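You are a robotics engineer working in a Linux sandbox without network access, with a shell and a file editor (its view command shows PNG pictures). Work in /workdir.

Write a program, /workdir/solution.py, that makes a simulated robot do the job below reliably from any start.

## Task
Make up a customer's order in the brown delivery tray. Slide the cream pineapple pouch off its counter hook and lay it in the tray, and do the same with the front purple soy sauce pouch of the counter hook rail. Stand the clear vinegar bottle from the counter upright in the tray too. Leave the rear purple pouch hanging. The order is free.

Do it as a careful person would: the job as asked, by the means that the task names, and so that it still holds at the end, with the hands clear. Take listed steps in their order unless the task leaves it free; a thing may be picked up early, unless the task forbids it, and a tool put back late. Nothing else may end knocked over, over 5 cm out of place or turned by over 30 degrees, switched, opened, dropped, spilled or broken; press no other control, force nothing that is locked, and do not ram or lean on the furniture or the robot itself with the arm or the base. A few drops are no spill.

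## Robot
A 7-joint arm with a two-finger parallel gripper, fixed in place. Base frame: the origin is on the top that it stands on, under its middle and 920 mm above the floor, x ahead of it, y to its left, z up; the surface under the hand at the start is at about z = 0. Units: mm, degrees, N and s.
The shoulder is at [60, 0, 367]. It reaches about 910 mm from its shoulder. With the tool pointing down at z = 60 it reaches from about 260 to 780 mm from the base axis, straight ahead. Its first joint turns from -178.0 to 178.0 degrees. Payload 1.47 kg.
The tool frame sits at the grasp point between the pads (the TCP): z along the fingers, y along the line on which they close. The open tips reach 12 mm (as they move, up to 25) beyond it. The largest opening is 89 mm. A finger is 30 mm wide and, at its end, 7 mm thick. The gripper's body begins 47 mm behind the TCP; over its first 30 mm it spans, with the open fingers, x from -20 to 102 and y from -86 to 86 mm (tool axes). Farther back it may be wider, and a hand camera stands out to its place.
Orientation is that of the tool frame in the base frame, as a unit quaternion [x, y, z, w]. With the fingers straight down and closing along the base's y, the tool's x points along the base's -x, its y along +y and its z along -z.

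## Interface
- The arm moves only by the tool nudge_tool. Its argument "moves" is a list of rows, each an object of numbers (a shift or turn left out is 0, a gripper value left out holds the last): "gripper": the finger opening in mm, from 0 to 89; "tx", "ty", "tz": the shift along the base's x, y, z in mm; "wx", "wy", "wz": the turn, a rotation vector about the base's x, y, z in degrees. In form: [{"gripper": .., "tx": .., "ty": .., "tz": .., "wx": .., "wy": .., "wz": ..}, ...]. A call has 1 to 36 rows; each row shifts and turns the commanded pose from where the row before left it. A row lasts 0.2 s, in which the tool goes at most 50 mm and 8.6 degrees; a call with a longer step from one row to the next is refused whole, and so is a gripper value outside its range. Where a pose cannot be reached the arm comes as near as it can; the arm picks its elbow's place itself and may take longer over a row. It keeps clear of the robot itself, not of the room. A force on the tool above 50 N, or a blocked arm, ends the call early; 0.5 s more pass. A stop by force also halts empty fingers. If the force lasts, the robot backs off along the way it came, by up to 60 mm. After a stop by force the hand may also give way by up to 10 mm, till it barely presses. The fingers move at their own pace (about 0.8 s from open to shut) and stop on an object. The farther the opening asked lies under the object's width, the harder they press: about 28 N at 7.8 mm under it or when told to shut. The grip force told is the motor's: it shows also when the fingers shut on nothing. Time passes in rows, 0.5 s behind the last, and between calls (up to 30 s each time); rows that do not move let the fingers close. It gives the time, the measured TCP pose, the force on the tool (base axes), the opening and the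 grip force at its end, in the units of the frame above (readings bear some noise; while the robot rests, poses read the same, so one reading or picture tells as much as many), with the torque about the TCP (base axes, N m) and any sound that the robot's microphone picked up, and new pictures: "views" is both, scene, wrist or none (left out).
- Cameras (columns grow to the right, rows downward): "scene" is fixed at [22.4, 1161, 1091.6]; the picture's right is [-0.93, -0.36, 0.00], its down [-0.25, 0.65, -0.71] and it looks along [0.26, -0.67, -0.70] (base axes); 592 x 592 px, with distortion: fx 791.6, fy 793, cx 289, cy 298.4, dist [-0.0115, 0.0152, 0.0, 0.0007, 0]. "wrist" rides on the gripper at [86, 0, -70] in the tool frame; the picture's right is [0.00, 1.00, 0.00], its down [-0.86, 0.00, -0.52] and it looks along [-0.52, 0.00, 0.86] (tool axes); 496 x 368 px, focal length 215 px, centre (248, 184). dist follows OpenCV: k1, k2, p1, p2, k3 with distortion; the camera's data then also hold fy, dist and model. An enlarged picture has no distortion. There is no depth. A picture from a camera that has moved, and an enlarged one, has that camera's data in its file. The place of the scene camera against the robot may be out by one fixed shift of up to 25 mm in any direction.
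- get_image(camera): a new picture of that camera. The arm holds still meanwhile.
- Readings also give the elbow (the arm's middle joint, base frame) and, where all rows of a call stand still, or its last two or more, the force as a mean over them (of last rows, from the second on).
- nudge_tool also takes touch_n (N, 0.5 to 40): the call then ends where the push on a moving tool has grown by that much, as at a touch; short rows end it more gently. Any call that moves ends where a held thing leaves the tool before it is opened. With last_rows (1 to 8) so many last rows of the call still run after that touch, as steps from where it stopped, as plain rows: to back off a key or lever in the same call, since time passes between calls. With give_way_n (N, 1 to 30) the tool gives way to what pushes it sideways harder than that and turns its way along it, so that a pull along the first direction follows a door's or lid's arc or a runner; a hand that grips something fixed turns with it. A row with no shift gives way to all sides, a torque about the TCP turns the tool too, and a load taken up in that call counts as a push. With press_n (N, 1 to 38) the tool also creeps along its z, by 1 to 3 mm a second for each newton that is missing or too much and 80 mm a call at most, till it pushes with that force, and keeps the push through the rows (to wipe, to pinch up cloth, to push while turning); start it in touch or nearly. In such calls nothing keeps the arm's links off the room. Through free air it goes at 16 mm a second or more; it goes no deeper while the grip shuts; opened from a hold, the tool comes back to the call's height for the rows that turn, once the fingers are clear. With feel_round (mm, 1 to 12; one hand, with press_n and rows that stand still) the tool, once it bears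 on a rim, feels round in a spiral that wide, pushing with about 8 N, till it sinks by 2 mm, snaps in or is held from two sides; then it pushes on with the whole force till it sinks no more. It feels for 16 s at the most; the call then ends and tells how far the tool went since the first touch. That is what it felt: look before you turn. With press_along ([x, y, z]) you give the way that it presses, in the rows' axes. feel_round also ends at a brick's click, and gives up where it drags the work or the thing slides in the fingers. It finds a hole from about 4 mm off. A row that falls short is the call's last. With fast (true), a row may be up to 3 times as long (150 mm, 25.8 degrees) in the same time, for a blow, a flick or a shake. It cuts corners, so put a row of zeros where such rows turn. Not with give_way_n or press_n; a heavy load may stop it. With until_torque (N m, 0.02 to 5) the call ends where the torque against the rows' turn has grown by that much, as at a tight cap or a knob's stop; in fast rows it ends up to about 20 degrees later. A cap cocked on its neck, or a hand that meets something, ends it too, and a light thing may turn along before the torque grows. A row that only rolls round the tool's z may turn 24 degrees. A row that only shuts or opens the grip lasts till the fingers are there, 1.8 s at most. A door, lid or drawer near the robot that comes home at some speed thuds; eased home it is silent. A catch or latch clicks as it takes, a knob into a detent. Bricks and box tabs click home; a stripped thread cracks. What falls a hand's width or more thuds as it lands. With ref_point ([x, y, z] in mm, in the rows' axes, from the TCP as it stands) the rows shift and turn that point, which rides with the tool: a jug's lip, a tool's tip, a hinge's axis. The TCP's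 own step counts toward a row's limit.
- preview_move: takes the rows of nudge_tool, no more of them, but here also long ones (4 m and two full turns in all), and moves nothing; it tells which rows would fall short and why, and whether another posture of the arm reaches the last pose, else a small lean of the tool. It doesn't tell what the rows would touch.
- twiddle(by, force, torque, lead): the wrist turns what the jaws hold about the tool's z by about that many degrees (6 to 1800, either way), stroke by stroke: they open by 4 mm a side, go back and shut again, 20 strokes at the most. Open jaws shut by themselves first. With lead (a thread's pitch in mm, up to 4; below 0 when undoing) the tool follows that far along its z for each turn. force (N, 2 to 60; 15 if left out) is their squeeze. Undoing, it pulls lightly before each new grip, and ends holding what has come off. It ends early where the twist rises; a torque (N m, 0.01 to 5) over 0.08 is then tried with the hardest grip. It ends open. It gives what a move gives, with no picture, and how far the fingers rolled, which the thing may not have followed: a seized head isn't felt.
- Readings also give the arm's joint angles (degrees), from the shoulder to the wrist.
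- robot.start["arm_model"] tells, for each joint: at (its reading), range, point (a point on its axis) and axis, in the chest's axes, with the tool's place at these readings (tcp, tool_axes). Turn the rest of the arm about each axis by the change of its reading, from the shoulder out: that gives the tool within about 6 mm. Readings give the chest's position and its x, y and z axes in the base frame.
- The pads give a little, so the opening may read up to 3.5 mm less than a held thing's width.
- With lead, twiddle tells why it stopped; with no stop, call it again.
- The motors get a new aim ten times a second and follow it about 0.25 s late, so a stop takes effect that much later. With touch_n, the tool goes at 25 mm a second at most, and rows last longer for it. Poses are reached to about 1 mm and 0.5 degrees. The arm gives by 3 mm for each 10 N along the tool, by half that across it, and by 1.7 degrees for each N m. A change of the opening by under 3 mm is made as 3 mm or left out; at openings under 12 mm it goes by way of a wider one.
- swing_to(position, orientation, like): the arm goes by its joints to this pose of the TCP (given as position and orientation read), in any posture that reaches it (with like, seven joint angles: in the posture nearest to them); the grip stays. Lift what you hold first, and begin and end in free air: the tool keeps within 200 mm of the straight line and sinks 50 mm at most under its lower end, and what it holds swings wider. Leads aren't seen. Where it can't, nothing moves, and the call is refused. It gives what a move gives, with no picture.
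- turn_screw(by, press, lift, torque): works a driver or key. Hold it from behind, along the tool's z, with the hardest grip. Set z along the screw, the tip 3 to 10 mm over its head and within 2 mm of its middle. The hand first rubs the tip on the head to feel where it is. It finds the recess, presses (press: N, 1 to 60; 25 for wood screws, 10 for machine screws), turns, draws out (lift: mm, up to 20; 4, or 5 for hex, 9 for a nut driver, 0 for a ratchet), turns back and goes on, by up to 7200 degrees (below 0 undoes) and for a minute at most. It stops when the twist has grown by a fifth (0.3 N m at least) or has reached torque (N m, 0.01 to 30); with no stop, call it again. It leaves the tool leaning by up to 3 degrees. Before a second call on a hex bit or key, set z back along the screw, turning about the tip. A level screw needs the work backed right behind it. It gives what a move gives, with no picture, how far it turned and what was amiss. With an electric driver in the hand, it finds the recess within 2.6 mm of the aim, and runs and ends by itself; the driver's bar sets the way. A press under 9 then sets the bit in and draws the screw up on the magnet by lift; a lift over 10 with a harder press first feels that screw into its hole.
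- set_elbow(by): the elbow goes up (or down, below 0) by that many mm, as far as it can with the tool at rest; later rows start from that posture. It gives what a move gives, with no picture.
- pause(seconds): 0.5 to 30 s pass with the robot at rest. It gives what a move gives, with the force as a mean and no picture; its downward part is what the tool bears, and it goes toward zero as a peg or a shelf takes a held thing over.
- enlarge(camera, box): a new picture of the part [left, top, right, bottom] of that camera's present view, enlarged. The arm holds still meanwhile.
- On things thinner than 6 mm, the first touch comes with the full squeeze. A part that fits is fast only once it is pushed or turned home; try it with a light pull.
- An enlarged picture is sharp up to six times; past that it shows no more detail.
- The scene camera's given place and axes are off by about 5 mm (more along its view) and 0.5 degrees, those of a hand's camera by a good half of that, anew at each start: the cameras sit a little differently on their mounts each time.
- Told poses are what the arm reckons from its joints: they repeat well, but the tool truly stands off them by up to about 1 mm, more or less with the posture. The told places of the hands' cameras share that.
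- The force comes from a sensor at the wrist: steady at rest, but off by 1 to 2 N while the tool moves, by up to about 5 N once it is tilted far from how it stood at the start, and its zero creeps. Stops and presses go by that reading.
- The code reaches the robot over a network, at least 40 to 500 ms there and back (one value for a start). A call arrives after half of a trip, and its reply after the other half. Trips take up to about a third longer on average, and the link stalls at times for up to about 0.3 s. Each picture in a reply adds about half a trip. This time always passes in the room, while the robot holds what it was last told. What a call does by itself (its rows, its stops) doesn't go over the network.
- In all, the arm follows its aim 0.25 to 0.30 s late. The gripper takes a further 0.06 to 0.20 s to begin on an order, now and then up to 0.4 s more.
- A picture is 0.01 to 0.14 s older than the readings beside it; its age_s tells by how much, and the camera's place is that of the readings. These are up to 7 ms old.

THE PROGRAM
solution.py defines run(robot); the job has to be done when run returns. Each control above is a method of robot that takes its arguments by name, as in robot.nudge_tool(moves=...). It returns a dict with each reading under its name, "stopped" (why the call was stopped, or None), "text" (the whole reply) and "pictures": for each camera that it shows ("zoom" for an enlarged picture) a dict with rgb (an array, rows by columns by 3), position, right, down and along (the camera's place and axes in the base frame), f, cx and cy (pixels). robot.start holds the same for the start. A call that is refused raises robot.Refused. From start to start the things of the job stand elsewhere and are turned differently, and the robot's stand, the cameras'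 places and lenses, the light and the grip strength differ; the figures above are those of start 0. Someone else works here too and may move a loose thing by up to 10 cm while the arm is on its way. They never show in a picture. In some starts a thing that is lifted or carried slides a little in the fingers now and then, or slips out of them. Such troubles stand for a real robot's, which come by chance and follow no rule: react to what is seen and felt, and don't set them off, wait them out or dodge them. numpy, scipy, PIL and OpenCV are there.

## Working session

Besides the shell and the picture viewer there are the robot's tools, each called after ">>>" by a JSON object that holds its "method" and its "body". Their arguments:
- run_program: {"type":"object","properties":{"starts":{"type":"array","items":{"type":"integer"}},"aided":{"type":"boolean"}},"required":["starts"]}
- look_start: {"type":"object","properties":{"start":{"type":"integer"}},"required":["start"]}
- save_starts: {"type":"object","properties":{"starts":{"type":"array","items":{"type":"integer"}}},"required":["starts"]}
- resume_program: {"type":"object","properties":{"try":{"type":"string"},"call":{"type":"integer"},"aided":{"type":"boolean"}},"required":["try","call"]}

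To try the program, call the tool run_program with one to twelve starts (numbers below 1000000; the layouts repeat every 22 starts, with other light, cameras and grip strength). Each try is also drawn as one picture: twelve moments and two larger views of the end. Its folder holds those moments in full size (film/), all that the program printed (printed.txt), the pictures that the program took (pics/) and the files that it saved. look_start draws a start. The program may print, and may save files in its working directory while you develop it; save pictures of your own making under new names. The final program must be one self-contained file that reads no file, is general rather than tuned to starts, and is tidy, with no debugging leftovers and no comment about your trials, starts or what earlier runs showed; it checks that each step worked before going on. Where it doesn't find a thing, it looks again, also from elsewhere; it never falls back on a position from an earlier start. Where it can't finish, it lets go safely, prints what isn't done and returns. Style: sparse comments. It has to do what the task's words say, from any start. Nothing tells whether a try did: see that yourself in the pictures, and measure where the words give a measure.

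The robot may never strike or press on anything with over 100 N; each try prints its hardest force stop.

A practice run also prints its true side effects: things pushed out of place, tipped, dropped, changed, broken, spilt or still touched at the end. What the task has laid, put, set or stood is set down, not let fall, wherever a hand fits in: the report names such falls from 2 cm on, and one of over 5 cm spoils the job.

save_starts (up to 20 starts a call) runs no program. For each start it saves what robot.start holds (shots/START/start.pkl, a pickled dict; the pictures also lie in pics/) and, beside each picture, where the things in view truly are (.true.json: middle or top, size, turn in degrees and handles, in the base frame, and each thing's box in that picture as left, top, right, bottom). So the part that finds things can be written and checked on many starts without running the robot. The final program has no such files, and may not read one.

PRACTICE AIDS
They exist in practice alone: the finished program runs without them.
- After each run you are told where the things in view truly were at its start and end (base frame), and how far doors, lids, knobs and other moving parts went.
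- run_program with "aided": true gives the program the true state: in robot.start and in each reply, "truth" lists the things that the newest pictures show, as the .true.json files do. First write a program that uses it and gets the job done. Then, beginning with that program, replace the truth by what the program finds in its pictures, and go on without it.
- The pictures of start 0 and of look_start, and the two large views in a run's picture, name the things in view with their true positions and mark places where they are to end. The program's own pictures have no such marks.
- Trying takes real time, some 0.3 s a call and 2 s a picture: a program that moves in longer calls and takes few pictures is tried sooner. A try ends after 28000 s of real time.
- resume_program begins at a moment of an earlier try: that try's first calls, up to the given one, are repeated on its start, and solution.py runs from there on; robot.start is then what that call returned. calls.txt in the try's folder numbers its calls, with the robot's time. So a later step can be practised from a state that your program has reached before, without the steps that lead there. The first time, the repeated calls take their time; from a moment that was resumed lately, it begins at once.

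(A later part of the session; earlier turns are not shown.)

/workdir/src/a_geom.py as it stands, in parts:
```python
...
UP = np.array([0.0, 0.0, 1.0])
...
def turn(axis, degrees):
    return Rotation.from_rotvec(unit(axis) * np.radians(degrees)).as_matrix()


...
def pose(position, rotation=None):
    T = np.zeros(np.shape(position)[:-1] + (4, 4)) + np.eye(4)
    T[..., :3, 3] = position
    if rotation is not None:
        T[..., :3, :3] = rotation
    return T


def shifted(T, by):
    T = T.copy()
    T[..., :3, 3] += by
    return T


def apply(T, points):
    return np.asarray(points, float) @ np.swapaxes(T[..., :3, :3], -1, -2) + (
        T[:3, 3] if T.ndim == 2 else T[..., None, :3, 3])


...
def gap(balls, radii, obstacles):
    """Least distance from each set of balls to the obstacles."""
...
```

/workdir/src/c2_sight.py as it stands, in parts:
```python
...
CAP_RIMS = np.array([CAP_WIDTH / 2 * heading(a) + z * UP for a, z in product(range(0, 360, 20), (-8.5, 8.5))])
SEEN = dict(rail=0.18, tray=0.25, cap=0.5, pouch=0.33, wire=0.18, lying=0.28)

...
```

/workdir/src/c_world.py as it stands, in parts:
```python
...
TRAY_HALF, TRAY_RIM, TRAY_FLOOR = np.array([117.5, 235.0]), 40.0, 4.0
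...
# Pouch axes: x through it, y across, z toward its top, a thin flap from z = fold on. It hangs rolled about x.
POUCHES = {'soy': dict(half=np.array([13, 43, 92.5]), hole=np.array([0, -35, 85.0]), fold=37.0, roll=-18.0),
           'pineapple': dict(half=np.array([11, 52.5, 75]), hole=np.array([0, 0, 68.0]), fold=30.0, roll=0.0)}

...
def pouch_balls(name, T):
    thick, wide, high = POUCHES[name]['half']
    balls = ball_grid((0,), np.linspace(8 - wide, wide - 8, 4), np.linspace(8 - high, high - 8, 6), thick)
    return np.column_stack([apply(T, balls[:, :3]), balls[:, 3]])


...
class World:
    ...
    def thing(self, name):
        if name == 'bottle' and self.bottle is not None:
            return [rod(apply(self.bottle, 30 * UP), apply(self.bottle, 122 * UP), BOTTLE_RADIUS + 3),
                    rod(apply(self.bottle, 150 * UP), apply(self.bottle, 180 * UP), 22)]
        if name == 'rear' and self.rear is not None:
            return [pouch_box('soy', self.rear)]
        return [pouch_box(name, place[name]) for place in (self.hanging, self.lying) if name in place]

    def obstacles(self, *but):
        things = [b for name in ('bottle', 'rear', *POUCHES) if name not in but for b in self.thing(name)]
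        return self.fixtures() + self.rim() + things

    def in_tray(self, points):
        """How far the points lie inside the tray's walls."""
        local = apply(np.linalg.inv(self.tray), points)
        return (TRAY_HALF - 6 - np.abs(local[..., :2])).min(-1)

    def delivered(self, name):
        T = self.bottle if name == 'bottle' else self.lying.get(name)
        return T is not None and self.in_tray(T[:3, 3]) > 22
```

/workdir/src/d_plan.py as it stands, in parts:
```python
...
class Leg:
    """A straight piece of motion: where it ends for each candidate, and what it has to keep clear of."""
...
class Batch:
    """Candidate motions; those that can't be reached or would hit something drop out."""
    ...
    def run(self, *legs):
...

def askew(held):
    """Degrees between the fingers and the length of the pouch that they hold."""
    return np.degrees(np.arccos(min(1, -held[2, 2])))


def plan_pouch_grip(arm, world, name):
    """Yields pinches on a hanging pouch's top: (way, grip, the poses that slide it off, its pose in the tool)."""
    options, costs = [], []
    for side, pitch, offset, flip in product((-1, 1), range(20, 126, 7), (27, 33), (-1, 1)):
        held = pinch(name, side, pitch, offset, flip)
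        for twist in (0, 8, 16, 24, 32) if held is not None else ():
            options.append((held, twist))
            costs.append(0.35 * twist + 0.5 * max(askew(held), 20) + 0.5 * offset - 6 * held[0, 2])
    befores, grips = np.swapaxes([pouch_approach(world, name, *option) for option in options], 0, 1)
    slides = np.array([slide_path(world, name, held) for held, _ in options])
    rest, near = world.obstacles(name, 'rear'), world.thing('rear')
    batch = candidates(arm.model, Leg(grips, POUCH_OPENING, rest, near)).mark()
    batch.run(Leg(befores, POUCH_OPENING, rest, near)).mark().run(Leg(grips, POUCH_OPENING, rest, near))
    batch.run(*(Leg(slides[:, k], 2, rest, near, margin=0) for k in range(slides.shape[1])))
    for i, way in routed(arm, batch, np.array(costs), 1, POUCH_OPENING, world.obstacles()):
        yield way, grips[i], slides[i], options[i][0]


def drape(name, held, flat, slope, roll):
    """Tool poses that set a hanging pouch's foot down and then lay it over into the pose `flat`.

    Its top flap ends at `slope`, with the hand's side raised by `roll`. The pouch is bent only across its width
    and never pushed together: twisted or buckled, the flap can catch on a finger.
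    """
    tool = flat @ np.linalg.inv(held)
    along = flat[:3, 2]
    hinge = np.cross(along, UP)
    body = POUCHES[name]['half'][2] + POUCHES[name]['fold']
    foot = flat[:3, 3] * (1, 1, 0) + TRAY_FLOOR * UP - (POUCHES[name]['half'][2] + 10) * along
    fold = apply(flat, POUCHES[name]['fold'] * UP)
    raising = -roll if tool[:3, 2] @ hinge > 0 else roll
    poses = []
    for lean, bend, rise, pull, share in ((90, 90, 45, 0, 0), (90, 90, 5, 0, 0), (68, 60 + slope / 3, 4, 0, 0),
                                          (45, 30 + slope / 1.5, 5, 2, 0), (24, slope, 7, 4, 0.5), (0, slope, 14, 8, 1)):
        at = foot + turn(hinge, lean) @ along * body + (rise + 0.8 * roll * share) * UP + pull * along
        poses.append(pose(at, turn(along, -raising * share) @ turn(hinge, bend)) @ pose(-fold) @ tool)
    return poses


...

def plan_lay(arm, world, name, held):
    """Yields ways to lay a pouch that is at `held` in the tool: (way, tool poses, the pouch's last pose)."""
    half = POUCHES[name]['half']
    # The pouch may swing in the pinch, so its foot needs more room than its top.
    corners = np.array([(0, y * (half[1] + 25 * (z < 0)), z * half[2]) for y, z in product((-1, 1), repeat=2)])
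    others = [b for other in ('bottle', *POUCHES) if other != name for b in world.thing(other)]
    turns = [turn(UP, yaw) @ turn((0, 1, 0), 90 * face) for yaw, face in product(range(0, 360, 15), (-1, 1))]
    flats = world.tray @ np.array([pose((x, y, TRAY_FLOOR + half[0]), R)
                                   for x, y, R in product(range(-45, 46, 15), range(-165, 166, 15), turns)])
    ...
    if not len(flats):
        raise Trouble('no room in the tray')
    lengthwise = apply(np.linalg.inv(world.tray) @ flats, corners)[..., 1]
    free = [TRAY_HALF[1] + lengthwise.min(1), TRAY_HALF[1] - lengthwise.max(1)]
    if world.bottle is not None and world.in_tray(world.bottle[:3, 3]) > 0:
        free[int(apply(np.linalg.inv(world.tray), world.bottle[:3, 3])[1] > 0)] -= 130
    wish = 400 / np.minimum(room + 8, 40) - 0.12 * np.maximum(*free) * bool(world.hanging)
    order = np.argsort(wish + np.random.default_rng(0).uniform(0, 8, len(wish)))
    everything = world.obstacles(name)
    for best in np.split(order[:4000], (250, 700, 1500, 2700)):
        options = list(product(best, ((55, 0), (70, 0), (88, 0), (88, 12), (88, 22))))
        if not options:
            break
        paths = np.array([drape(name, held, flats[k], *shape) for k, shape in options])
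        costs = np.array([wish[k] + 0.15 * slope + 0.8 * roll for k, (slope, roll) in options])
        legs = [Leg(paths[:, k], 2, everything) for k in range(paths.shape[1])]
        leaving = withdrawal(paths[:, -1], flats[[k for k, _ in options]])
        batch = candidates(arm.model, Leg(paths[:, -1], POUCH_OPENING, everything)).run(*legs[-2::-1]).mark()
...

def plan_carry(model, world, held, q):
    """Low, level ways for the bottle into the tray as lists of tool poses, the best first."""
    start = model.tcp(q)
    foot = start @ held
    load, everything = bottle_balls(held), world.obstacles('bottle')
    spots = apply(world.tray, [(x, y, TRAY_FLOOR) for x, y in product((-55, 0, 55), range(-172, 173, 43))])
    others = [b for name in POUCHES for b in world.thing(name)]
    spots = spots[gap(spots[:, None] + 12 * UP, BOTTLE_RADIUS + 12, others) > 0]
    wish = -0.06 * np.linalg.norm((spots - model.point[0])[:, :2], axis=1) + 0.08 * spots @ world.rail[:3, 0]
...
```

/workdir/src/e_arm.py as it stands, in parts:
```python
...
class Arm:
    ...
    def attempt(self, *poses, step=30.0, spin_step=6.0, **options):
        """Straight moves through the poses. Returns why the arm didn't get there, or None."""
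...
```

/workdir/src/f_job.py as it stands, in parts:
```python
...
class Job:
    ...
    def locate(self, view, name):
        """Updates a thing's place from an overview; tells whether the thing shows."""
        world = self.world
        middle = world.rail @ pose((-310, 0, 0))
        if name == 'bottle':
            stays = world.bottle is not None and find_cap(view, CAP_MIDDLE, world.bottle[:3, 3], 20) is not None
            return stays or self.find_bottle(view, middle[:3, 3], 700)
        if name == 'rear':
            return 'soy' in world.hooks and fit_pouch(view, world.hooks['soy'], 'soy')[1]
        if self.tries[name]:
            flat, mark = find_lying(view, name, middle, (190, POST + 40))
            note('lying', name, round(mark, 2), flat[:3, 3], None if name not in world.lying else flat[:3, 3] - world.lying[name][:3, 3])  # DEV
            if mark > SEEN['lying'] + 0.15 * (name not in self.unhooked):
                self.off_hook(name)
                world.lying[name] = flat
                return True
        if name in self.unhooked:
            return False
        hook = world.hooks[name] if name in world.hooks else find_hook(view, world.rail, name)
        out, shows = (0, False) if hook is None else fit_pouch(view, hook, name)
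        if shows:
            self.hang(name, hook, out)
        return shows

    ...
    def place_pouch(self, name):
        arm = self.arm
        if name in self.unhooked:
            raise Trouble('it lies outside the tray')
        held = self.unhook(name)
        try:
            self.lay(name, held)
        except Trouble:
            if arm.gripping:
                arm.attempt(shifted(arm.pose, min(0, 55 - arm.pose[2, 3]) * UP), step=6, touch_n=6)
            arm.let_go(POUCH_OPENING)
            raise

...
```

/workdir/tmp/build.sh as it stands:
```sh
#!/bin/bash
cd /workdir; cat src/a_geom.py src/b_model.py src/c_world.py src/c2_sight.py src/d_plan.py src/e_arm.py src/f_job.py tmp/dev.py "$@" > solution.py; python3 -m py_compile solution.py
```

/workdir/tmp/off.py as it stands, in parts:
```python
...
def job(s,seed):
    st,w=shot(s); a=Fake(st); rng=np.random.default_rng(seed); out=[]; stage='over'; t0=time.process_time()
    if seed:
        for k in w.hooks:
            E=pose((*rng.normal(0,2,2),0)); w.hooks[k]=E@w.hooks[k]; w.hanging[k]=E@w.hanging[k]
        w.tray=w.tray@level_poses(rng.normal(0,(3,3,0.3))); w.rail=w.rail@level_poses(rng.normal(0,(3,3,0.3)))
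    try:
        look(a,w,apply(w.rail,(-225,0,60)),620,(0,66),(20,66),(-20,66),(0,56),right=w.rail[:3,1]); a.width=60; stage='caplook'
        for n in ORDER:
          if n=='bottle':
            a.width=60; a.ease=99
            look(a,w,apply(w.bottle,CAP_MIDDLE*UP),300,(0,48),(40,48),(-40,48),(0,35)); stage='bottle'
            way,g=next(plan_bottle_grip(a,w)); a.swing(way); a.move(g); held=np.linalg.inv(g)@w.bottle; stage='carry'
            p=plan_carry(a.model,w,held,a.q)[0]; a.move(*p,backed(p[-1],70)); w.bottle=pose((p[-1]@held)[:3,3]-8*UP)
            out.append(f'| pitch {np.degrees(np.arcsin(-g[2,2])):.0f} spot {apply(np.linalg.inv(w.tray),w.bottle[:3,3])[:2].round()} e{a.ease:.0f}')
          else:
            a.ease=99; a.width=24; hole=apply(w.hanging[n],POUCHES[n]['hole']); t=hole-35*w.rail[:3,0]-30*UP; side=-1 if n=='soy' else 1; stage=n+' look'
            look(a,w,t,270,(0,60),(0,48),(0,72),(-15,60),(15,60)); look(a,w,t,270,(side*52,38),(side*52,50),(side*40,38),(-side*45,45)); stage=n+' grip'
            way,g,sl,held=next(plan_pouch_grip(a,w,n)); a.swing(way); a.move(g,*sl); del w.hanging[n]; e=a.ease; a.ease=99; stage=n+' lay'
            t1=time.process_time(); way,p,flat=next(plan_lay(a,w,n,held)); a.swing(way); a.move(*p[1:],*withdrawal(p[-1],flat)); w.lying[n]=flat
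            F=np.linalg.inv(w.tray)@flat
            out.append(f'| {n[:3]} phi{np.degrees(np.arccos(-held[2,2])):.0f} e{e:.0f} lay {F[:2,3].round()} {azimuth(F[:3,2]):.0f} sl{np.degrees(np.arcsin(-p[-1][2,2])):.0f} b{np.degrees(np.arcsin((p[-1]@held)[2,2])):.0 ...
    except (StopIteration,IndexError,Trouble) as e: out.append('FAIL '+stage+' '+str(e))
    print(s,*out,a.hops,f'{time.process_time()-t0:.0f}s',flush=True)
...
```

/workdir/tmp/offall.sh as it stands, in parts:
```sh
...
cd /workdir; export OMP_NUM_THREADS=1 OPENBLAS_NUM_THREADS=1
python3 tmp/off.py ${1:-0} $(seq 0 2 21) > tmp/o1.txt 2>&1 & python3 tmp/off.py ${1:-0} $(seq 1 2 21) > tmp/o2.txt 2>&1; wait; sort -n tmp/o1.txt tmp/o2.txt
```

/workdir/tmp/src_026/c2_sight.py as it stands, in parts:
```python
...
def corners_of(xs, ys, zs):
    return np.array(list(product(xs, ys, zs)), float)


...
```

View /workdir/tmp/v.png

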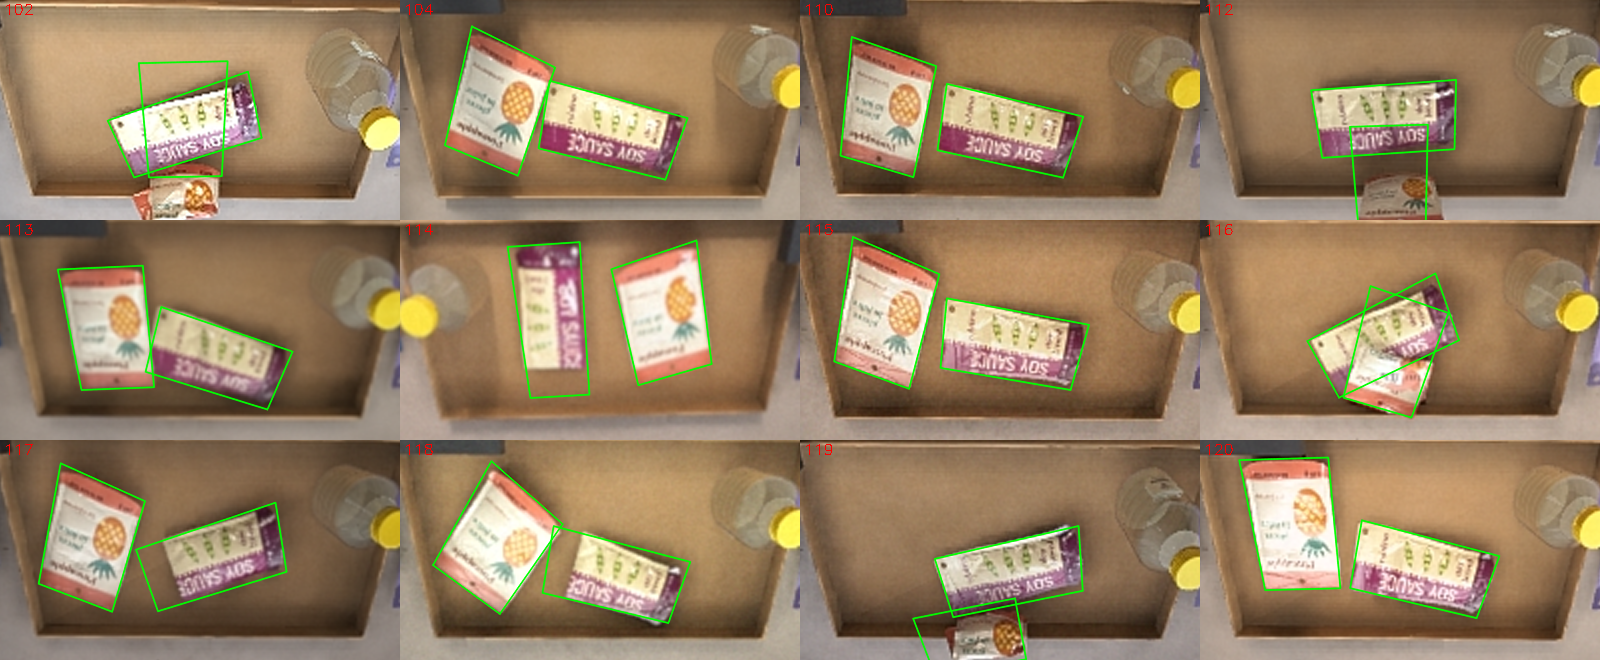

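```bash
cd /workdir && python3 - <<'EOF'
p='src/d_plan.py'; s=open(p).read()
i=s.index("def plan_lay("); j=s.index("    everything = world.obstacles(name)\n    for best")
s=s[:i]+'''def tray_places(world, name):
    """Poses for a pouch that lies in the tray, and how little each is wanted."""
    thick, wide, high = POUCHES[name]['half']
    turns = [turn(UP, yaw) @ turn((0, 1, 0), 90 * face) for yaw, face in product(range(0, 360, 15), (-1, 1))]
    flats = world.tray @ np.array([pose((x, y, TRAY_FLOOR + thick), R)
                                   for x, y, R in product(range(-45, 46, 15), range(-165, 166, 15), turns)])
    corners = corners_of((0,), (-wide, wide), (-high, high))
    flats = flats[world.in_tray(apply(flats, corners)).min(1) > 4]
    # The foot may land beside its place, as the pouch swings in the pinch; the limp top may touch a wall.
    needed = np.vstack([corners_of((0,), (-wide - 22, wide + 22), (-high - 4,)), corners_of((0,), (-wide, wide), (high - 15,))])
    points = apply(flats, pouch_balls(name, np.eye(4))[:, :3])
    to_bottle = gap(points, thick, world.thing('bottle'))
    to_pouch = gap(points[:, :, None], thick, [b for other in POUCHES if other != name for b in world.thing(other)])
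    room = np.min([world.in_tray(apply(flats, needed)).min(1), to_bottle, np.maximum(to_pouch.min(1), 0) + 8], 0)
    wish = 300 / np.clip(room + 10, 5, 40) + 150 * (to_pouch < 0).mean(1)
    if not all(world.delivered(other) for other in POUCHES if other != name):
        lengthwise = apply(np.linalg.inv(world.tray) @ flats, corners)[..., 1]
        free = [TRAY_HALF[1] + lengthwise.min(1), TRAY_HALF[1] - lengthwise.max(1)]
        if world.delivered('bottle'):
            free[int(apply(np.linalg.inv(world.tray), world.bottle[:3, 3])[1] > 0)] -= 130
        wish += 0.25 * np.maximum(0, 250 - np.maximum(*free))
    return flats[to_bottle > 12], wish[to_bottle > 12]


def plan_lay(arm, world, name, held):
    """Yields ways to lay a pouch that is at `held` in the tool: (way, tool poses, the pouch's last pose)."""
    flats, wish = tray_places(world, name)
    order = np.argsort(wish + np.random.default_rng(0).uniform(0, 8, len(wish)))
'''+s[j:]
s=s.replace("np.split(order[:4000], (250, 700, 1500, 2700))","np.split(order[:5000], (300, 800, 1500, 2500, 3700))")
s=s.replace("(POUCHES[name]['half'][2] + 10) * along","(POUCHES[name]['half'][2] + 12) * along")
s=s.replace('''def plan_carry(''','''def plan_lowering(arm, obstacles):
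    """The lowest pose straight under the tool, down to the height of a lying pouch's flap, that the arm can take."""
    ends = shifted(np.array([arm.pose] * 12), np.linspace(min(0, 55 - arm.pose[2, 3]), 0, 12)[:, None] * UP)
    batch = Batch(arm.model, np.arange(len(ends)), np.tile(arm.q, (len(ends), 1))).run(Leg(ends, 2, obstacles, margin=0))
    return ends[batch.index.min(initial=len(ends) - 1)]


def plan_carry(''')
open(p,'w').write(s)
p='src/f_job.py'; s=open(p).read()
s=s.replace("arm.attempt(shifted(arm.pose, min(0, 55 - arm.pose[2, 3]) * UP), step=6, touch_n=6)","arm.attempt(plan_lowering(arm, self.world.obstacles(name)), step=6, touch_n=6)")
s=s.replace("if mark > SEEN['lying'] + 0.15 * (name not in self.unhooked):","if mark > SEEN['lying']:")
open(p,'w').write(s)
p='src/c2_sight.py'; s=open(p).read()
s=s.replace("lying=0.28","lying=0.4")
open(p,'w').write(s)
p='tmp/off.py'; s=open(p).read()
s=s.replace("w.lying[n]=flat\n","w.lying[n]=flat if not seed else pose(flat[:3,3]+(*rng.normal(0,16,2),0),turn(UP,rng.normal(0,10))@flat[:3,:3])\n")
open(p,'w').write(s)
EOF
tmp/build.sh && for k in 1 2; do tmp/offall.sh $k | cut -d'|' -f1,3- | cut -c1-190; done
```

```text
0 | soy phi39 e26 lay [30. 45.] -90 sl51 b88 r0 z66 e14 1.6s | pin phi0 e27 lay [   0. -105.] -15 sl70 b70 r0 z51 e16 2.0s 13 6s
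1 | soy phi39 e26 lay [30. 45.] -90 sl51 b88 r0 z66 e14 1.7s | pin phi0 e27 lay [   0. -105.] -15 sl70 b70 r0 z51 e16 1.9s 12 7s
2 | soy phi74 e21 lay [-0. 90.] 15 sl28 b78 r12 z55 e11 1.1s | pin phi21 e27 lay [ 15. -60.] 60 sl61 b70 r0 z53 e29 2.0s 15 6s
3 | soy phi39 e26 lay [30. 45.] -90 sl51 b88 r0 z66 e14 1.8s | pin phi0 e27 lay [   0. -105.] -15 sl70 b70 r0 z51 e16 1.9s 12 7s
4 | soy phi18 e28 lay [  0. -60.] 0 sl72 b88 r0 z66 e14 2.5s | pin phi14 e26 lay [ 0. 90.] 0 sl66 b70 r0 z50 e17 1.9s 12 8s
5 | soy phi39 e25 lay [30. 45.] -90 sl51 b88 r0 z66 e14 1.7s | pin phi0 e27 lay [   0. -105.] -15 sl70 b70 r0 z51 e16 1.9s 12 7s
6 | soy phi74 e21 lay [-0. 90.] 15 sl28 b78 r12 z55 e11 1.0s | pin phi21 e27 lay [ 15. -60.] 60 sl61 b70 r0 z53 e29 1.9s 15 7s
7 | soy phi74 e21 lay [-0. 90.] 15 sl28 b78 r12 z55 e11 1.0s | pin phi21 e27 lay [ 15. -60.] 60 sl61 b70 r0 z53 e29 1.9s 15 7s
8 | soy phi39 e26 lay [30. 45.] -90 sl51 b88 r0 z66 e14 1.6s | pin phi0 e27 lay [   0. -105.] -15 sl70 b70 r0 z51 e16 1.9s 12 7s
9 | soy phi74 e21 lay [-0. 90.] 15 sl28 b78 r12 z55 e11 1.0s | pin phi21 e27 lay [ 15. -60.] 60 sl61 b70 r0 z53 e29 1.9s 15 6s
10 | soy phi39 e25 lay [30. 45.] -90 sl51 b88 r0 z66 e14 1.5s | pin phi0 e27 lay [   0. -105.] -15 sl70 b70 r0 z51 e16 1.8s 13 6s
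11 | soy phi74 e21 lay [-0. 90.] 15 sl28 b78 r12 z55 e11 1.1s | pin phi21 e27 lay [ 15. -60.] 60 sl61 b70 r0 z53 e29 1.9s 16 6s
12 | soy phi74 e21 lay [-0. 90.] 15 sl28 b78 r12 z55 e11 1.0s | pin phi21 e27 lay [ 15. -60.] 60 sl61 b70 r0 z53 e29 2.0s 15 7s
13 | soy phi32 e23 lay [15. 60.] -0 sl58 b88 r0 z64 e13 2.0s | pin phi21 e17 lay [  -0. -120.] -0 sl69 b88 r0 z55 e13 1.5s 13 7s
14 | soy phi74 e21 lay [-0. 90.] 15 sl28 b78 r12 z55 e11 1.1s | pin phi21 e27 lay [ 15. -60.] 60 sl61 b70 r0 z53 e29 1.9s 15 7s
15 | soy phi74 e21 lay [-0. 90.] 15 sl28 b78 r12 z55 e11 1.1s | pin phi21 e27 lay [ 15. -60.] 60 sl61 b70 r0 z53 e29 1.9s 15 7s
16 | soy phi39 e25 lay [30. 45.] -90 sl51 b88 r0 z66 e14 1.6s | pin phi0 e27 lay [   0. -105.] -15 sl70 b70 r0 z51 e16 2.0s 13 6s
17 | soy phi74 e21 lay [-0. 90.] 15 sl28 b78 r12 z55 e11 1.0s | pin phi21 e27 lay [ 15. -60.] 60 sl61 b70 r0 z53 e29 1.9s 17 6s
18 | soy phi74 e21 lay [-0. 90.] 15 sl28 b78 r12 z55 e11 1.1s | pin phi21 e27 lay [ 15. -60.] 60 sl61 b70 r0 z53 e29 2.2s 15 7s
19 | soy phi39 e25 lay [30. 45.] -90 sl51 b88 r0 z66 e14 1.6s | pin phi0 e27 lay [   0. -105.] -15 sl70 b70 r0 z51 e16 2.0s 13 6s
20 | soy phi32 e23 lay [15. 60.] -0 sl58 b88 r0 z64 e13 2.2s | pin phi21 e17 lay [  -0. -120.] -0 sl69 b88 r0 z55 e13 1.5s 13 7s
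21 | soy phi74 e21 lay [-0. 90.] 15 sl28 b78 r12 z55 e11 1.2s | pin phi21 e27 lay [ 15. -60.] 60 sl61 b70 r0 z53 e29 2.1s 15 7s
0 | soy phi39 e27 lay [30. 45.] -90 sl51 b88 r0 z66 e14 1.7s | pin phi0 e27 lay [  -0. -120.] -15 sl70 b70 r0 z51 e14 1.5s 13 6s
1 | soy phi39 e27 lay [30. 45.] -90 sl51 b88 r0 z66 e14 1.8s | pin phi0 e27 lay [  -0. -120.] -15 sl70 b70 r0 z51 e14 1.5s 12 7s
2 | soy phi74 e21 lay [-0. 90.] 15 sl28 b78 r12 z55 e11 1.0s | pin phi21 e28 lay [ 15. -75.] 75 sl61 b70 r0 z53 e20 2.0s 15 6s
3 | soy phi39 e27 lay [30. 45.] -90 sl51 b88 r0 z66 e14 1.7s | pin phi0 e27 lay [  -0. -120.] -15 sl70 b70 r0 z51 e14 1.6s 12 7s
4 | soy phi18 e32 lay [  0. -60.] 0 sl72 b88 r0 z66 e14 2.6s | pin phi14 e26 lay [ 0. 60.] 0 sl76 b88 r0 z52 e21 2.2s 13 8s
5 | soy phi39 e27 lay [30. 45.] -90 sl51 b88 r0 z66 e14 1.8s | pin phi0 e27 lay [  -0. -120.] -15 sl70 b70 r0 z51 e14 1.6s 12 7s
6 | soy phi74 e21 lay [-0. 90.] 15 sl28 b78 r12 z55 e11 1.0s | pin phi21 e28 lay [ 15. -75.] 75 sl61 b70 r0 z53 e20 2.0s 15 7s
7 | soy phi74 e21 lay [-0. 90.] 15 sl28 b78 r12 z55 e11 1.0s | pin phi21 e28 lay [ 15. -75.] 75 sl61 b70 r0 z53 e20 2.1s 15 7s
8 | soy phi39 e27 lay [30. 45.] -90 sl51 b88 r0 z66 e14 1.6s | pin phi0 e27 lay [  -0. -120.] -15 sl70 b70 r0 z51 e14 1.4s 12 6s
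9 | soy phi74 e21 lay [-0. 90.] 15 sl28 b78 r12 z55 e11 0.9s | pin phi21 e28 lay [ 15. -75.] 75 sl61 b70 r0 z53 e20 2.0s 15 6s
10 | soy phi39 e27 lay [30. 45.] -90 sl51 b88 r0 z66 e14 1.8s | pin phi0 e27 lay [  -0. -120.] -15 sl70 b70 r0 z51 e14 1.6s 13 7s
11 | soy phi74 e21 lay [-0. 90.] 15 sl28 b78 r12 z55 e11 1.0s | pin phi21 e28 lay [ 15. -75.] 75 sl61 b70 r0 z53 e20 2.2s 16 6s
12 | soy phi74 e21 lay [-0. 90.] 15 sl28 b78 r12 z55 e11 1.1s | pin phi21 e28 lay [ 15. -75.] 75 sl61 b70 r0 z53 e20 2.1s 16 7s
13 | soy phi32 e24 lay [ 30. 105.] 75 sl58 b88 r0 z64 e29 2.1s | pin phi0 e25 lay [-15. -75.] 120 sl70 b70 r0 z51 e18 1.9s 14 7s
14 | soy phi74 e21 lay [-0. 90.] 15 sl28 b78 r12 z55 e11 1.0s | pin phi21 e28 lay [ 15. -75.] 75 sl61 b70 r0 z53 e20 2.1s 15 7s
15 | soy phi74 e21 lay [-0. 90.] 15 sl28 b78 r12 z55 e11 1.0s | pin phi21 e28 lay [ 15. -75.] 75 sl61 b70 r0 z53 e20 2.0s 15 7s
16 | soy phi39 e27 lay [30. 45.] -90 sl51 b88 r0 z66 e14 1.8s | pin phi0 e27 lay [  -0. -120.] -15 sl70 b70 r0 z51 e14 1.6s 13 6s
17 | soy phi74 e21 lay [-0. 90.] 15 sl28 b78 r12 z55 e11 1.0s | pin phi21 e28 lay [ 15. -75.] 75 sl61 b70 r0 z53 e20 2.2s 16 6s
18 | soy phi74 e21 lay [-0. 90.] 15 sl28 b78 r12 z55 e11 1.0s | pin phi21 e28 lay [ 15. -75.] 75 sl61 b70 r0 z53 e20 2.0s 15 7s
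19 | soy phi39 e27 lay [30. 45.] -90 sl51 b88 r0 z66 e14 1.8s | pin phi0 e27 lay [  -0. -120.] -15 sl70 b70 r0 z51 e14 1.5s 13 6s
20 | soy phi32 e24 lay [ 30. 105.] 75 sl58 b88 r0 z64 e29 1.9s | pin phi0 e25 lay [-15. -75.] 120 sl70 b70 r0 z51 e18 1.7s 14 7s
21 | soy phi74 e21 lay [-0. 90.] 15 sl28 b78 r12 z55 e11 1.0s | pin phi21 e28 lay [ 15. -75.] 75 sl61 b70 r0 z53 e20 2.0s 15 7s
```

```bash
cd /workdir && python3 - <<'EOF'
p='src/c_world.py'; s=open(p).read()
s=s.replace("""POUCHES = {'soy': dict(half=np.array([13, 43, 92.5]), hole=np.array([0, -35, 85.0]), fold=37.0, roll=-18.0),
           'pineapple': dict(half=np.array([11, 52.5, 75]), hole=np.array([0, 0, 68.0]), fold=30.0, roll=0.0)}""",
"""POUCHES = {'soy': dict(half=np.array([13, 43, 92.5]), hole=np.array([0, -35, 85.0]), fold=37.0, roll=-18.0, sag=0.3),
           'pineapple': dict(half=np.array([11, 52.5, 75]), hole=np.array([0, 0, 68.0]), fold=30.0, roll=0.0, sag=0.18)}""")
open(p,'w').write(s)
p='src/d_plan.py'; s=open(p).read()
s=s.replace('''def askew(''','''def sagged(name, held):
    """Off its hook the pouch turns in the pinch, by `sag` degrees for each mm that the pads are beside the hole."""
    shape = POUCHES[name]
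    pads = apply(np.linalg.inv(held), (0, 0, 8))
    lever = (turn((1, 0, 0), shape['roll']) @ (pads - shape['hole']))[1]
    return held @ pose(pads, turn((1, 0, 0), shape['sag'] * lever)) @ pose(-pads)


def askew(''')
s=s.replace("yield way, grips[i], slides[i], options[i][0]","yield way, grips[i], slides[i], sagged(name, options[i][0])")
open(p,'w').write(s)
EOF
tmp/build.sh && export OMP_NUM_THREADS=1; for k in 0 1 2 3 4; do python3 tmp/off.py $k 0 2 > tmp/o1.txt & python3 tmp/off.py $k 4 13 > tmp/o2.txt; wait; cat tmp/o1.txt tmp/o2.txt; done | sort -n -s -k1,1 | cut -d'|' -f1,3- | cut -c1-190
```

```text
0 | soy phi26 e27 lay [15. 90.] 60 sl58 b70 r0 z64 e31 2.0s | pin phi6 e27 lay [  15. -120.] -75 sl69 b70 r0 z51 e14 1.6s 14 6s
0 | soy phi26 e26 lay [15. 90.] 60 sl58 b70 r0 z64 e32 2.2s | pin phi6 e27 lay [  15. -120.] -75 sl69 b70 r0 z51 e14 1.7s 14 7s
0 | soy phi26 e27 lay [15. 90.] 60 sl58 b70 r0 z64 e32 2.0s | pin phi6 e27 lay [  15. -120.] -75 sl69 b70 r0 z51 e15 1.6s 14 6s
0 | soy phi26 e25 lay [15. 90.] 60 sl58 b70 r0 z64 e31 2.4s | pin phi6 e27 lay [  15. -120.] -75 sl69 b70 r0 z51 e13 1.7s 14 7s
0 | soy phi26 e27 lay [15. 90.] 60 sl58 b70 r0 z64 e30 2.1s | pin phi6 e28 lay [  15. -120.] -75 sl69 b70 r0 z51 e13 1.7s 14 7s
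2 | soy phi75 e21 lay [ 0. 90.] 15 sl27 b78 r12 z55 e10 1.0s | pin phi26 e26 lay [ 15. -90.] 75 sl58 b70 r0 z52 e18 1.9s 16 6s
2 | soy phi75 e21 lay [-0. 90.] 15 sl27 b78 r12 z55 e10 1.0s | pin phi26 e27 lay [ 15. -60.] 75 sl64 b88 r0 z54 e24 1.8s 15 6s
2 | soy phi75 e21 lay [-0. 90.] 15 sl27 b78 r12 z55 e11 1.0s | pin phi26 e28 lay [ 15. -90.] 75 sl58 b70 r0 z52 e18 2.0s 15 7s
2 | soy phi75 e22 lay [ 0. 90.] 15 sl27 b78 r12 z55 e10 0.9s | pin phi26 e26 lay [ 15. -90.] 75 sl58 b70 r0 z52 e18 1.9s 15 6s
2 | soy phi75 e21 lay [-0. 90.] 15 sl27 b78 r12 z55 e10 1.6s | pin phi26 e24 lay [ 15. -45.] 75 sl64 b88 r0 z54 e26 1.9s 15 7s
4 | soy phi8 e28 lay [  0. -60.] 0 sl82 b88 r0 z66 e19 2.4s | pin phi8 e27 lay [ 0. 60.] 0 sl68 b70 r0 z50 e18 2.0s 12 7s
4 | soy phi8 e28 lay [  0. -60.] 0 sl82 b88 r0 z66 e19 2.4s | pin phi8 e26 lay [-0. 75.] 0 sl68 b70 r0 z50 e16 2.0s 13 8s
4 | soy phi8 e32 lay [  0. -60.] 0 sl82 b88 r0 z66 e20 2.6s | pin phi8 e26 lay [ 0. 60.] 0 sl68 b70 r0 z50 e18 2.5s 13 8s
4 | soy phi8 e32 lay [  0. -60.] 0 sl82 b88 r0 z66 e19 2.7s | pin phi8 e27 lay [ 0. 60.] 0 sl68 b70 r0 z50 e17 2.2s 11 8s
4 | soy phi8 e32 lay [  0. -60.] 0 sl82 b88 r0 z66 e18 2.4s | pin phi8 e27 lay [ 0. 60.] 0 sl68 b70 r0 z50 e17 2.0s 11 8s
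13 | soy phi20 e24 lay [ 0. 60.] -0 sl70 b88 r0 z65 e4 2.1s | pin phi15 e20 lay [  15. -105.] -15 sl75 b88 r0 z56 e12 1.4s 12 7s
13 | soy phi20 e23 lay [15. 60.] -0 sl70 b88 r0 z65 e6 2.2s | pin phi15 e20 lay [ -0. -90.] 90 sl65 b70 r0 z53 e10 1.4s 13 7s
13 | soy phi20 e24 lay [ 0. 60.] -0 sl70 b88 r0 z65 e4 2.3s | pin phi15 e20 lay [  0. -90.] 90 sl65 b70 r0 z53 e11 1.7s 13 7s
13 | soy phi22 e24 lay [15. 90.] 60 sl60 b70 r0 z62 e26 2.1s | pin phi6 e25 lay [  15. -120.] -75 sl69 b70 r0 z51 e17 1.6s 14 7s
13 | soy phi20 e25 lay [ 45. 120.] -90 sl70 b88 r0 z65 e11 2.0s | pin phi6 e25 lay [ 15. -75.] -75 sl55 b55 r0 z47 e21 1.6s 11 7s
```

>>> {"method": "run_program", "body": {"starts": [121,122,123,124,125,126,127,128,129,130,131,132]}}

```text
start 121: the program ran to its end; ended at 190 s after 111 calls; force stops 0; side effects: none; picture: runs/031_start121/film.png
truly, at the start (base frame, mm): soy sauce pouch middle [508.0, 697.0, 194.0], turned -89.0 degrees; delivery tray top [240.0, 420.0, 4.0], turned 0.0 degrees; pineapple pouch middle [544.0, 390.0, 216.0], turned -89.0 degrees; vinegar bottle middle [449.0, 315.0, 94.0], turned -31.0 degrees; bottle cap middle [449.0, 315.0, 183.0], turned -31.0 degrees; third counter hook middle [486.0, 390.0, 294.0], turned -90.0 degrees; spare hook middle [237.0, 24.0, 9.0], turned 36.0 degrees; peanut bag middle [199.0, 100.0, 10.0], turned -92.0 degrees; spare hook middle [246.0, -68.0, 9.0], turned 40.0 degrees
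truly, at the end (base frame, mm): soy sauce pouch middle [240.0, 501.0, 13.0]; delivery tray top [240.0, 420.0, 4.0], turned 0.0 degrees; pineapple pouch middle [249.0, 333.0, 11.0]; vinegar bottle middle [187.0, 593.0, 98.0], turned 0.0 degrees; bottle cap middle [187.0, 593.0, 187.0], turned 0.0 degrees; third counter hook middle [486.0, 390.0, 295.0], turned -90.0 degrees
The order is made up.

start 122: the program ran to its end; ended at 183 s after 108 calls; force stops 0; side effects: none; picture: runs/031_start122/film.png
truly, at the start (base frame, mm): soy sauce pouch middle [508.0, 697.0, 194.0], turned -89.0 degrees; delivery tray top [240.0, 420.0, 4.0], turned 0.0 degrees; pineapple pouch middle [544.0, 390.0, 216.0], turned -89.0 degrees; vinegar bottle middle [494.0, 135.0, 94.0], turned -86.0 degrees; third counter hook middle [486.0, 390.0, 294.0], turned -90.0 degrees; bottle cap middle [494.0, 135.0, 183.0], turned -86.0 degrees; first counter hook middle [486.0, 690.0, 294.0], turned -90.0 degrees; delivery tray middle [240.0, 420.0, 20.0], turned 0.0 degrees; soy sauce pouch middle [543.0, 697.0, 192.0], turned -88.0 degrees
truly, at the end (base frame, mm): soy sauce pouch middle [247.0, 508.0, 13.0]; delivery tray top [240.0, 420.0, 4.0], turned 0.0 degrees; pineapple pouch middle [250.0, 384.0, 11.0]; vinegar bottle middle [186.0, 591.0, 98.0], turned -88.0 degrees; bottle cap middle [186.0, 591.0, 187.0], turned -88.0 degrees; third counter hook middle [486.0, 390.0, 295.0], turned -90.0 degrees
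The order is made up.

start 123: the program ran to its end; ended at 183 s after 109 calls; force stops 0; side effects: none; picture: runs/031_start123/film.png
truly, at the start (base frame, mm): soy sauce pouch middle [781.0, 63.0, 194.0], turned -134.0 degrees; delivery tray top [396.0, 57.0, 4.0], turned -45.0 degrees; pineapple pouch middle [590.0, -179.0, 216.0], turned -134.0 degrees; vinegar bottle middle [221.0, -407.0, 94.0], turned -12.0 degrees; third counter hook middle [549.0, -139.0, 294.0], turned -135.0 degrees; delivery tray middle [396.0, 57.0, 20.0], turned -45.0 degrees; first counter hook middle [761.0, 73.0, 294.0], turned -135.0 degrees
truly, at the end (base frame, mm): soy sauce pouch middle [423.0, 93.0, 13.0]; delivery tray top [396.0, 57.0, 4.0], turned -45.0 degrees; pineapple pouch middle [299.0, -42.0, 11.0]; vinegar bottle middle [473.0, 214.0, 98.0], turned 78.0 degrees; bottle cap middle [473.0, 214.0, 187.0], turned 78.0 degrees; third counter hook middle [549.0, -139.0, 295.0], turned -135.0 degrees
truly, parts that move: shop scale tare button slides from 0 (shut) to 2 (open) mm: -0 at the start, -0 to -0 on the way, -0 at the end
The order is made up.

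start 124: the program ran to its end; ended at 195 s after 107 calls; force stops 0; side effects: none; picture: runs/031_start124/film.png
truly, at the start (base frame, mm): soy sauce pouch middle [508.0, 697.0, 194.0], turned -89.0 degrees; delivery tray top [240.0, 420.0, 4.0], turned 0.0 degrees; pineapple pouch middle [544.0, 390.0, 216.0], turned -89.0 degrees; vinegar bottle middle [452.0, 128.0, 94.0], turned -116.0 degrees; third counter hook middle [486.0, 390.0, 294.0], turned -90.0 degrees; bottle cap middle [452.0, 128.0, 183.0], turned -116.0 degrees; delivery tray middle [240.0, 420.0, 20.0], turned 0.0 degrees
truly, at the end (base frame, mm): soy sauce pouch middle [251.0, 461.0, 13.0]; delivery tray top [240.0, 420.0, 4.0], turned 0.0 degrees; pineapple pouch middle [243.0, 303.0, 11.0]; vinegar bottle middle [185.0, 593.0, 98.0], turned -116.0 degrees; bottle cap middle [185.0, 593.0, 187.0], turned -116.0 degrees; third counter hook middle [486.0, 389.0, 295.0], turned -90.0 degrees
The order is made up.

start 125: the program ran to its end; ended at 200 s after 111 calls; force stops 0; side effects: none; picture: runs/031_start125/film.png
truly, at the start (base frame, mm): soy sauce pouch middle [508.0, 697.0, 194.0], turned -89.0 degrees; delivery tray top [240.0, 420.0, 4.0], turned 0.0 degrees; pineapple pouch middle [544.0, 390.0, 216.0], turned -89.0 degrees; vinegar bottle middle [461.0, 46.0, 94.0], turned -179.0 degrees; third counter hook middle [486.0, 390.0, 294.0], turned -90.0 degrees; delivery tray middle [240.0, 420.0, 20.0], turned 0.0 degrees
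truly, at the end (base frame, mm): soy sauce pouch middle [283.0, 414.0, 18.0]; delivery tray top [240.0, 420.0, 4.0], turned 0.0 degrees; pineapple pouch middle [249.0, 305.0, 11.0]; vinegar bottle middle [184.0, 592.0, 98.0], turned -180.0 degrees; bottle cap middle [184.0, 592.0, 187.0], turned -180.0 degrees; third counter hook middle [486.0, 390.0, 295.0], turned -90.0 degrees
The order is made up.

start 126: the program ran to its end; ended at 182 s after 106 calls; force stops 0; side effects: none; picture: runs/031_start126/film.png
truly, at the start (base frame, mm): soy sauce pouch middle [508.0, 597.0, 194.0], turned -89.0 degrees; delivery tray top [240.0, 320.0, 4.0], turned 0.0 degrees; pineapple pouch middle [544.0, 290.0, 216.0], turned -89.0 degrees; vinegar bottle middle [465.0, 245.0, 94.0], turned -166.0 degrees
truly, at the end (base frame, mm): soy sauce pouch middle [253.0, 408.0, 13.0]; delivery tray top [240.0, 320.0, 4.0], turned 0.0 degrees; pineapple pouch middle [247.0, 234.0, 11.0]; vinegar bottle middle [186.0, 493.0, 98.0], turned -106.0 degrees; bottle cap middle [186.0, 493.0, 187.0], turned -106.0 degrees; third counter hook middle [486.0, 290.0, 295.0], turned -90.0 degrees
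The order is made up.

start 127: the program ran to its end; ended at 185 s after 111 calls; force stops 0; side effects: none; picture: runs/031_start127/film.png
truly, at the start (base frame, mm): soy sauce pouch middle [508.0, 697.0, 194.0], turned -89.0 degrees; delivery tray top [240.0, 420.0, 4.0], turned 0.0 degrees; pineapple pouch middle [544.0, 390.0, 216.0], turned -89.0 degrees; vinegar bottle middle [600.0, 207.0, 94.0], turned 143.0 degrees; third counter hook middle [486.0, 390.0, 294.0], turned -90.0 degrees; first counter hook middle [486.0, 690.0, 294.0], turned -90.0 degrees; bottle cap middle [600.0, 207.0, 183.0], turned 143.0 degrees; soy sauce pouch middle [543.0, 697.0, 192.0], turned -88.0 degrees; delivery tray middle [240.0, 420.0, 20.0], turned 0.0 degrees
truly, at the end (base frame, mm): soy sauce pouch middle [283.0, 463.0, 18.0]; delivery tray top [240.0, 420.0, 4.0], turned 0.0 degrees; pineapple pouch middle [249.0, 321.0, 11.0]; vinegar bottle middle [188.0, 591.0, 98.0], turned 142.0 degrees; bottle cap middle [188.0, 591.0, 187.0], turned 142.0 degrees; third counter hook middle [486.0, 390.0, 295.0], turned -90.0 degrees
The order is made up.

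start 128: the program ran to its end; ended at 188 s after 109 calls; force stops 0; side effects: none; picture: runs/031_start128/film.png
truly, at the start (base frame, mm): soy sauce pouch middle [508.0, 697.0, 194.0], turned -89.0 degrees; delivery tray top [240.0, 420.0, 4.0], turned 0.0 degrees; pineapple pouch middle [544.0, 390.0, 216.0], turned -89.0 degrees; vinegar bottle middle [530.0, 164.0, 94.0], turned -88.0 degrees; third counter hook middle [486.0, 390.0, 294.0], turned -90.0 degrees; bottle cap middle [530.0, 164.0, 183.0], turned -88.0 degrees
truly, at the end (base frame, mm): soy sauce pouch middle [270.0, 465.0, 15.0]; delivery tray top [240.0, 420.0, 4.0], turned 0.0 degrees; pineapple pouch middle [257.0, 331.0, 11.0]; vinegar bottle middle [185.0, 599.0, 98.0], turned -88.0 degrees; bottle cap middle [185.0, 599.0, 187.0], turned -88.0 degrees; third counter hook middle [486.0, 390.0, 295.0], turned -90.0 degrees
The order is made up.

start 129: the program ran to its end; ended at 185 s after 105 calls; force stops 0; side effects: none; picture: runs/031_start129/film.png
truly, at the start (base frame, mm): soy sauce pouch middle [508.0, 597.0, 194.0], turned -89.0 degrees; delivery tray top [240.0, 320.0, 4.0], turned 0.0 degrees; pineapple pouch middle [544.0, 290.0, 216.0], turned -89.0 degrees; vinegar bottle middle [628.0, 43.0, 94.0], turned -59.0 degrees; third counter hook middle [486.0, 290.0, 294.0], turned -90.0 degrees; delivery tray middle [240.0, 320.0, 20.0], turned 0.0 degrees
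truly, at the end (base frame, mm): soy sauce pouch middle [251.0, 420.0, 13.0]; delivery tray top [240.0, 320.0, 4.0], turned 0.0 degrees; pineapple pouch middle [266.0, 209.0, 11.0]; vinegar bottle middle [186.0, 492.0, 98.0], turned -59.0 degrees; bottle cap middle [186.0, 492.0, 187.0], turned -59.0 degrees; third counter hook middle [486.0, 291.0, 295.0], turned -90.0 degrees
The order is made up.

start 130: the program ran to its end; ended at 212 s after 109 calls; force stops 0; side effects: none; picture: runs/031_start130/film.png
truly, at the start (base frame, mm): soy sauce pouch middle [781.0, 63.0, 194.0], turned -134.0 degrees; delivery tray top [396.0, 57.0, 4.0], turned -45.0 degrees; pineapple pouch middle [590.0, -179.0, 216.0], turned -134.0 degrees; vinegar bottle middle [281.0, -407.0, 94.0], turned -175.0 degrees; bottle cap middle [281.0, -407.0, 183.0], turned -175.0 degrees; third counter hook middle [549.0, -139.0, 294.0], turned -135.0 degrees
truly, at the end (base frame, mm): soy sauce pouch middle [419.0, 97.0, 14.0]; delivery tray top [396.0, 57.0, 4.0], turned -45.0 degrees; pineapple pouch middle [307.0, -36.0, 11.0]; vinegar bottle middle [479.0, 220.0, 98.0], turned -84.0 degrees; bottle cap middle [479.0, 220.0, 187.0], turned -84.0 degrees; third counter hook middle [549.0, -138.0, 295.0], turned -135.0 degrees
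The order is made up.

start 131: the program ran to its end; ended at 191 s after 110 calls; force stops 0; side effects: none; picture: runs/031_start131/film.png
truly, at the start (base frame, mm): soy sauce pouch middle [508.0, 697.0, 194.0], turned -89.0 degrees; delivery tray top [240.0, 420.0, 4.0], turned 0.0 degrees; pineapple pouch middle [544.0, 390.0, 216.0], turned -89.0 degrees; vinegar bottle middle [418.0, 163.0, 94.0], turned 43.0 degrees; third counter hook middle [486.0, 390.0, 294.0], turned -90.0 degrees; first counter hook middle [486.0, 690.0, 294.0], turned -90.0 degrees; delivery tray middle [240.0, 420.0, 20.0], turned 0.0 degrees; bottle cap middle [418.0, 163.0, 183.0], turned 43.0 degrees; soy sauce pouch middle [543.0, 697.0, 192.0], turned -88.0 degrees
truly, at the end (base frame, mm): soy sauce pouch middle [236.0, 477.0, 13.0]; delivery tray top [240.0, 420.0, 4.0], turned 0.0 degrees; pineapple pouch middle [249.0, 349.0, 11.0]; vinegar bottle middle [190.0, 590.0, 98.0], turned 43.0 degrees; bottle cap middle [190.0, 590.0, 187.0], turned 43.0 degrees; third counter hook middle [486.0, 390.0, 295.0], turned -90.0 degrees
The order is made up.

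start 132: the program ran to its end; ended at 198 s after 109 calls; force stops 0; side effects: none; picture: runs/031_start132/film.png
truly, at the start (base frame, mm): soy sauce pouch middle [508.0, 597.0, 194.0], turned -89.0 degrees; delivery tray top [240.0, 320.0, 4.0], turned 0.0 degrees; pineapple pouch middle [544.0, 290.0, 216.0], turned -89.0 degrees; vinegar bottle middle [575.0, 143.0, 94.0], turned 2.0 degrees; bottle cap middle [575.0, 143.0, 183.0], turned 2.0 degrees; third counter hook middle [486.0, 290.0, 294.0], turned -90.0 degrees
truly, at the end (base frame, mm): soy sauce pouch middle [253.0, 418.0, 13.0]; delivery tray top [240.0, 320.0, 4.0], turned 0.0 degrees; pineapple pouch middle [266.0, 206.0, 11.0]; vinegar bottle middle [186.0, 494.0, 98.0], turned 62.0 degrees; bottle cap middle [186.0, 494.0, 187.0], turned 62.0 degrees; third counter hook middle [486.0, 289.0, 295.0], turned -90.0 degrees
The order is made up.
```

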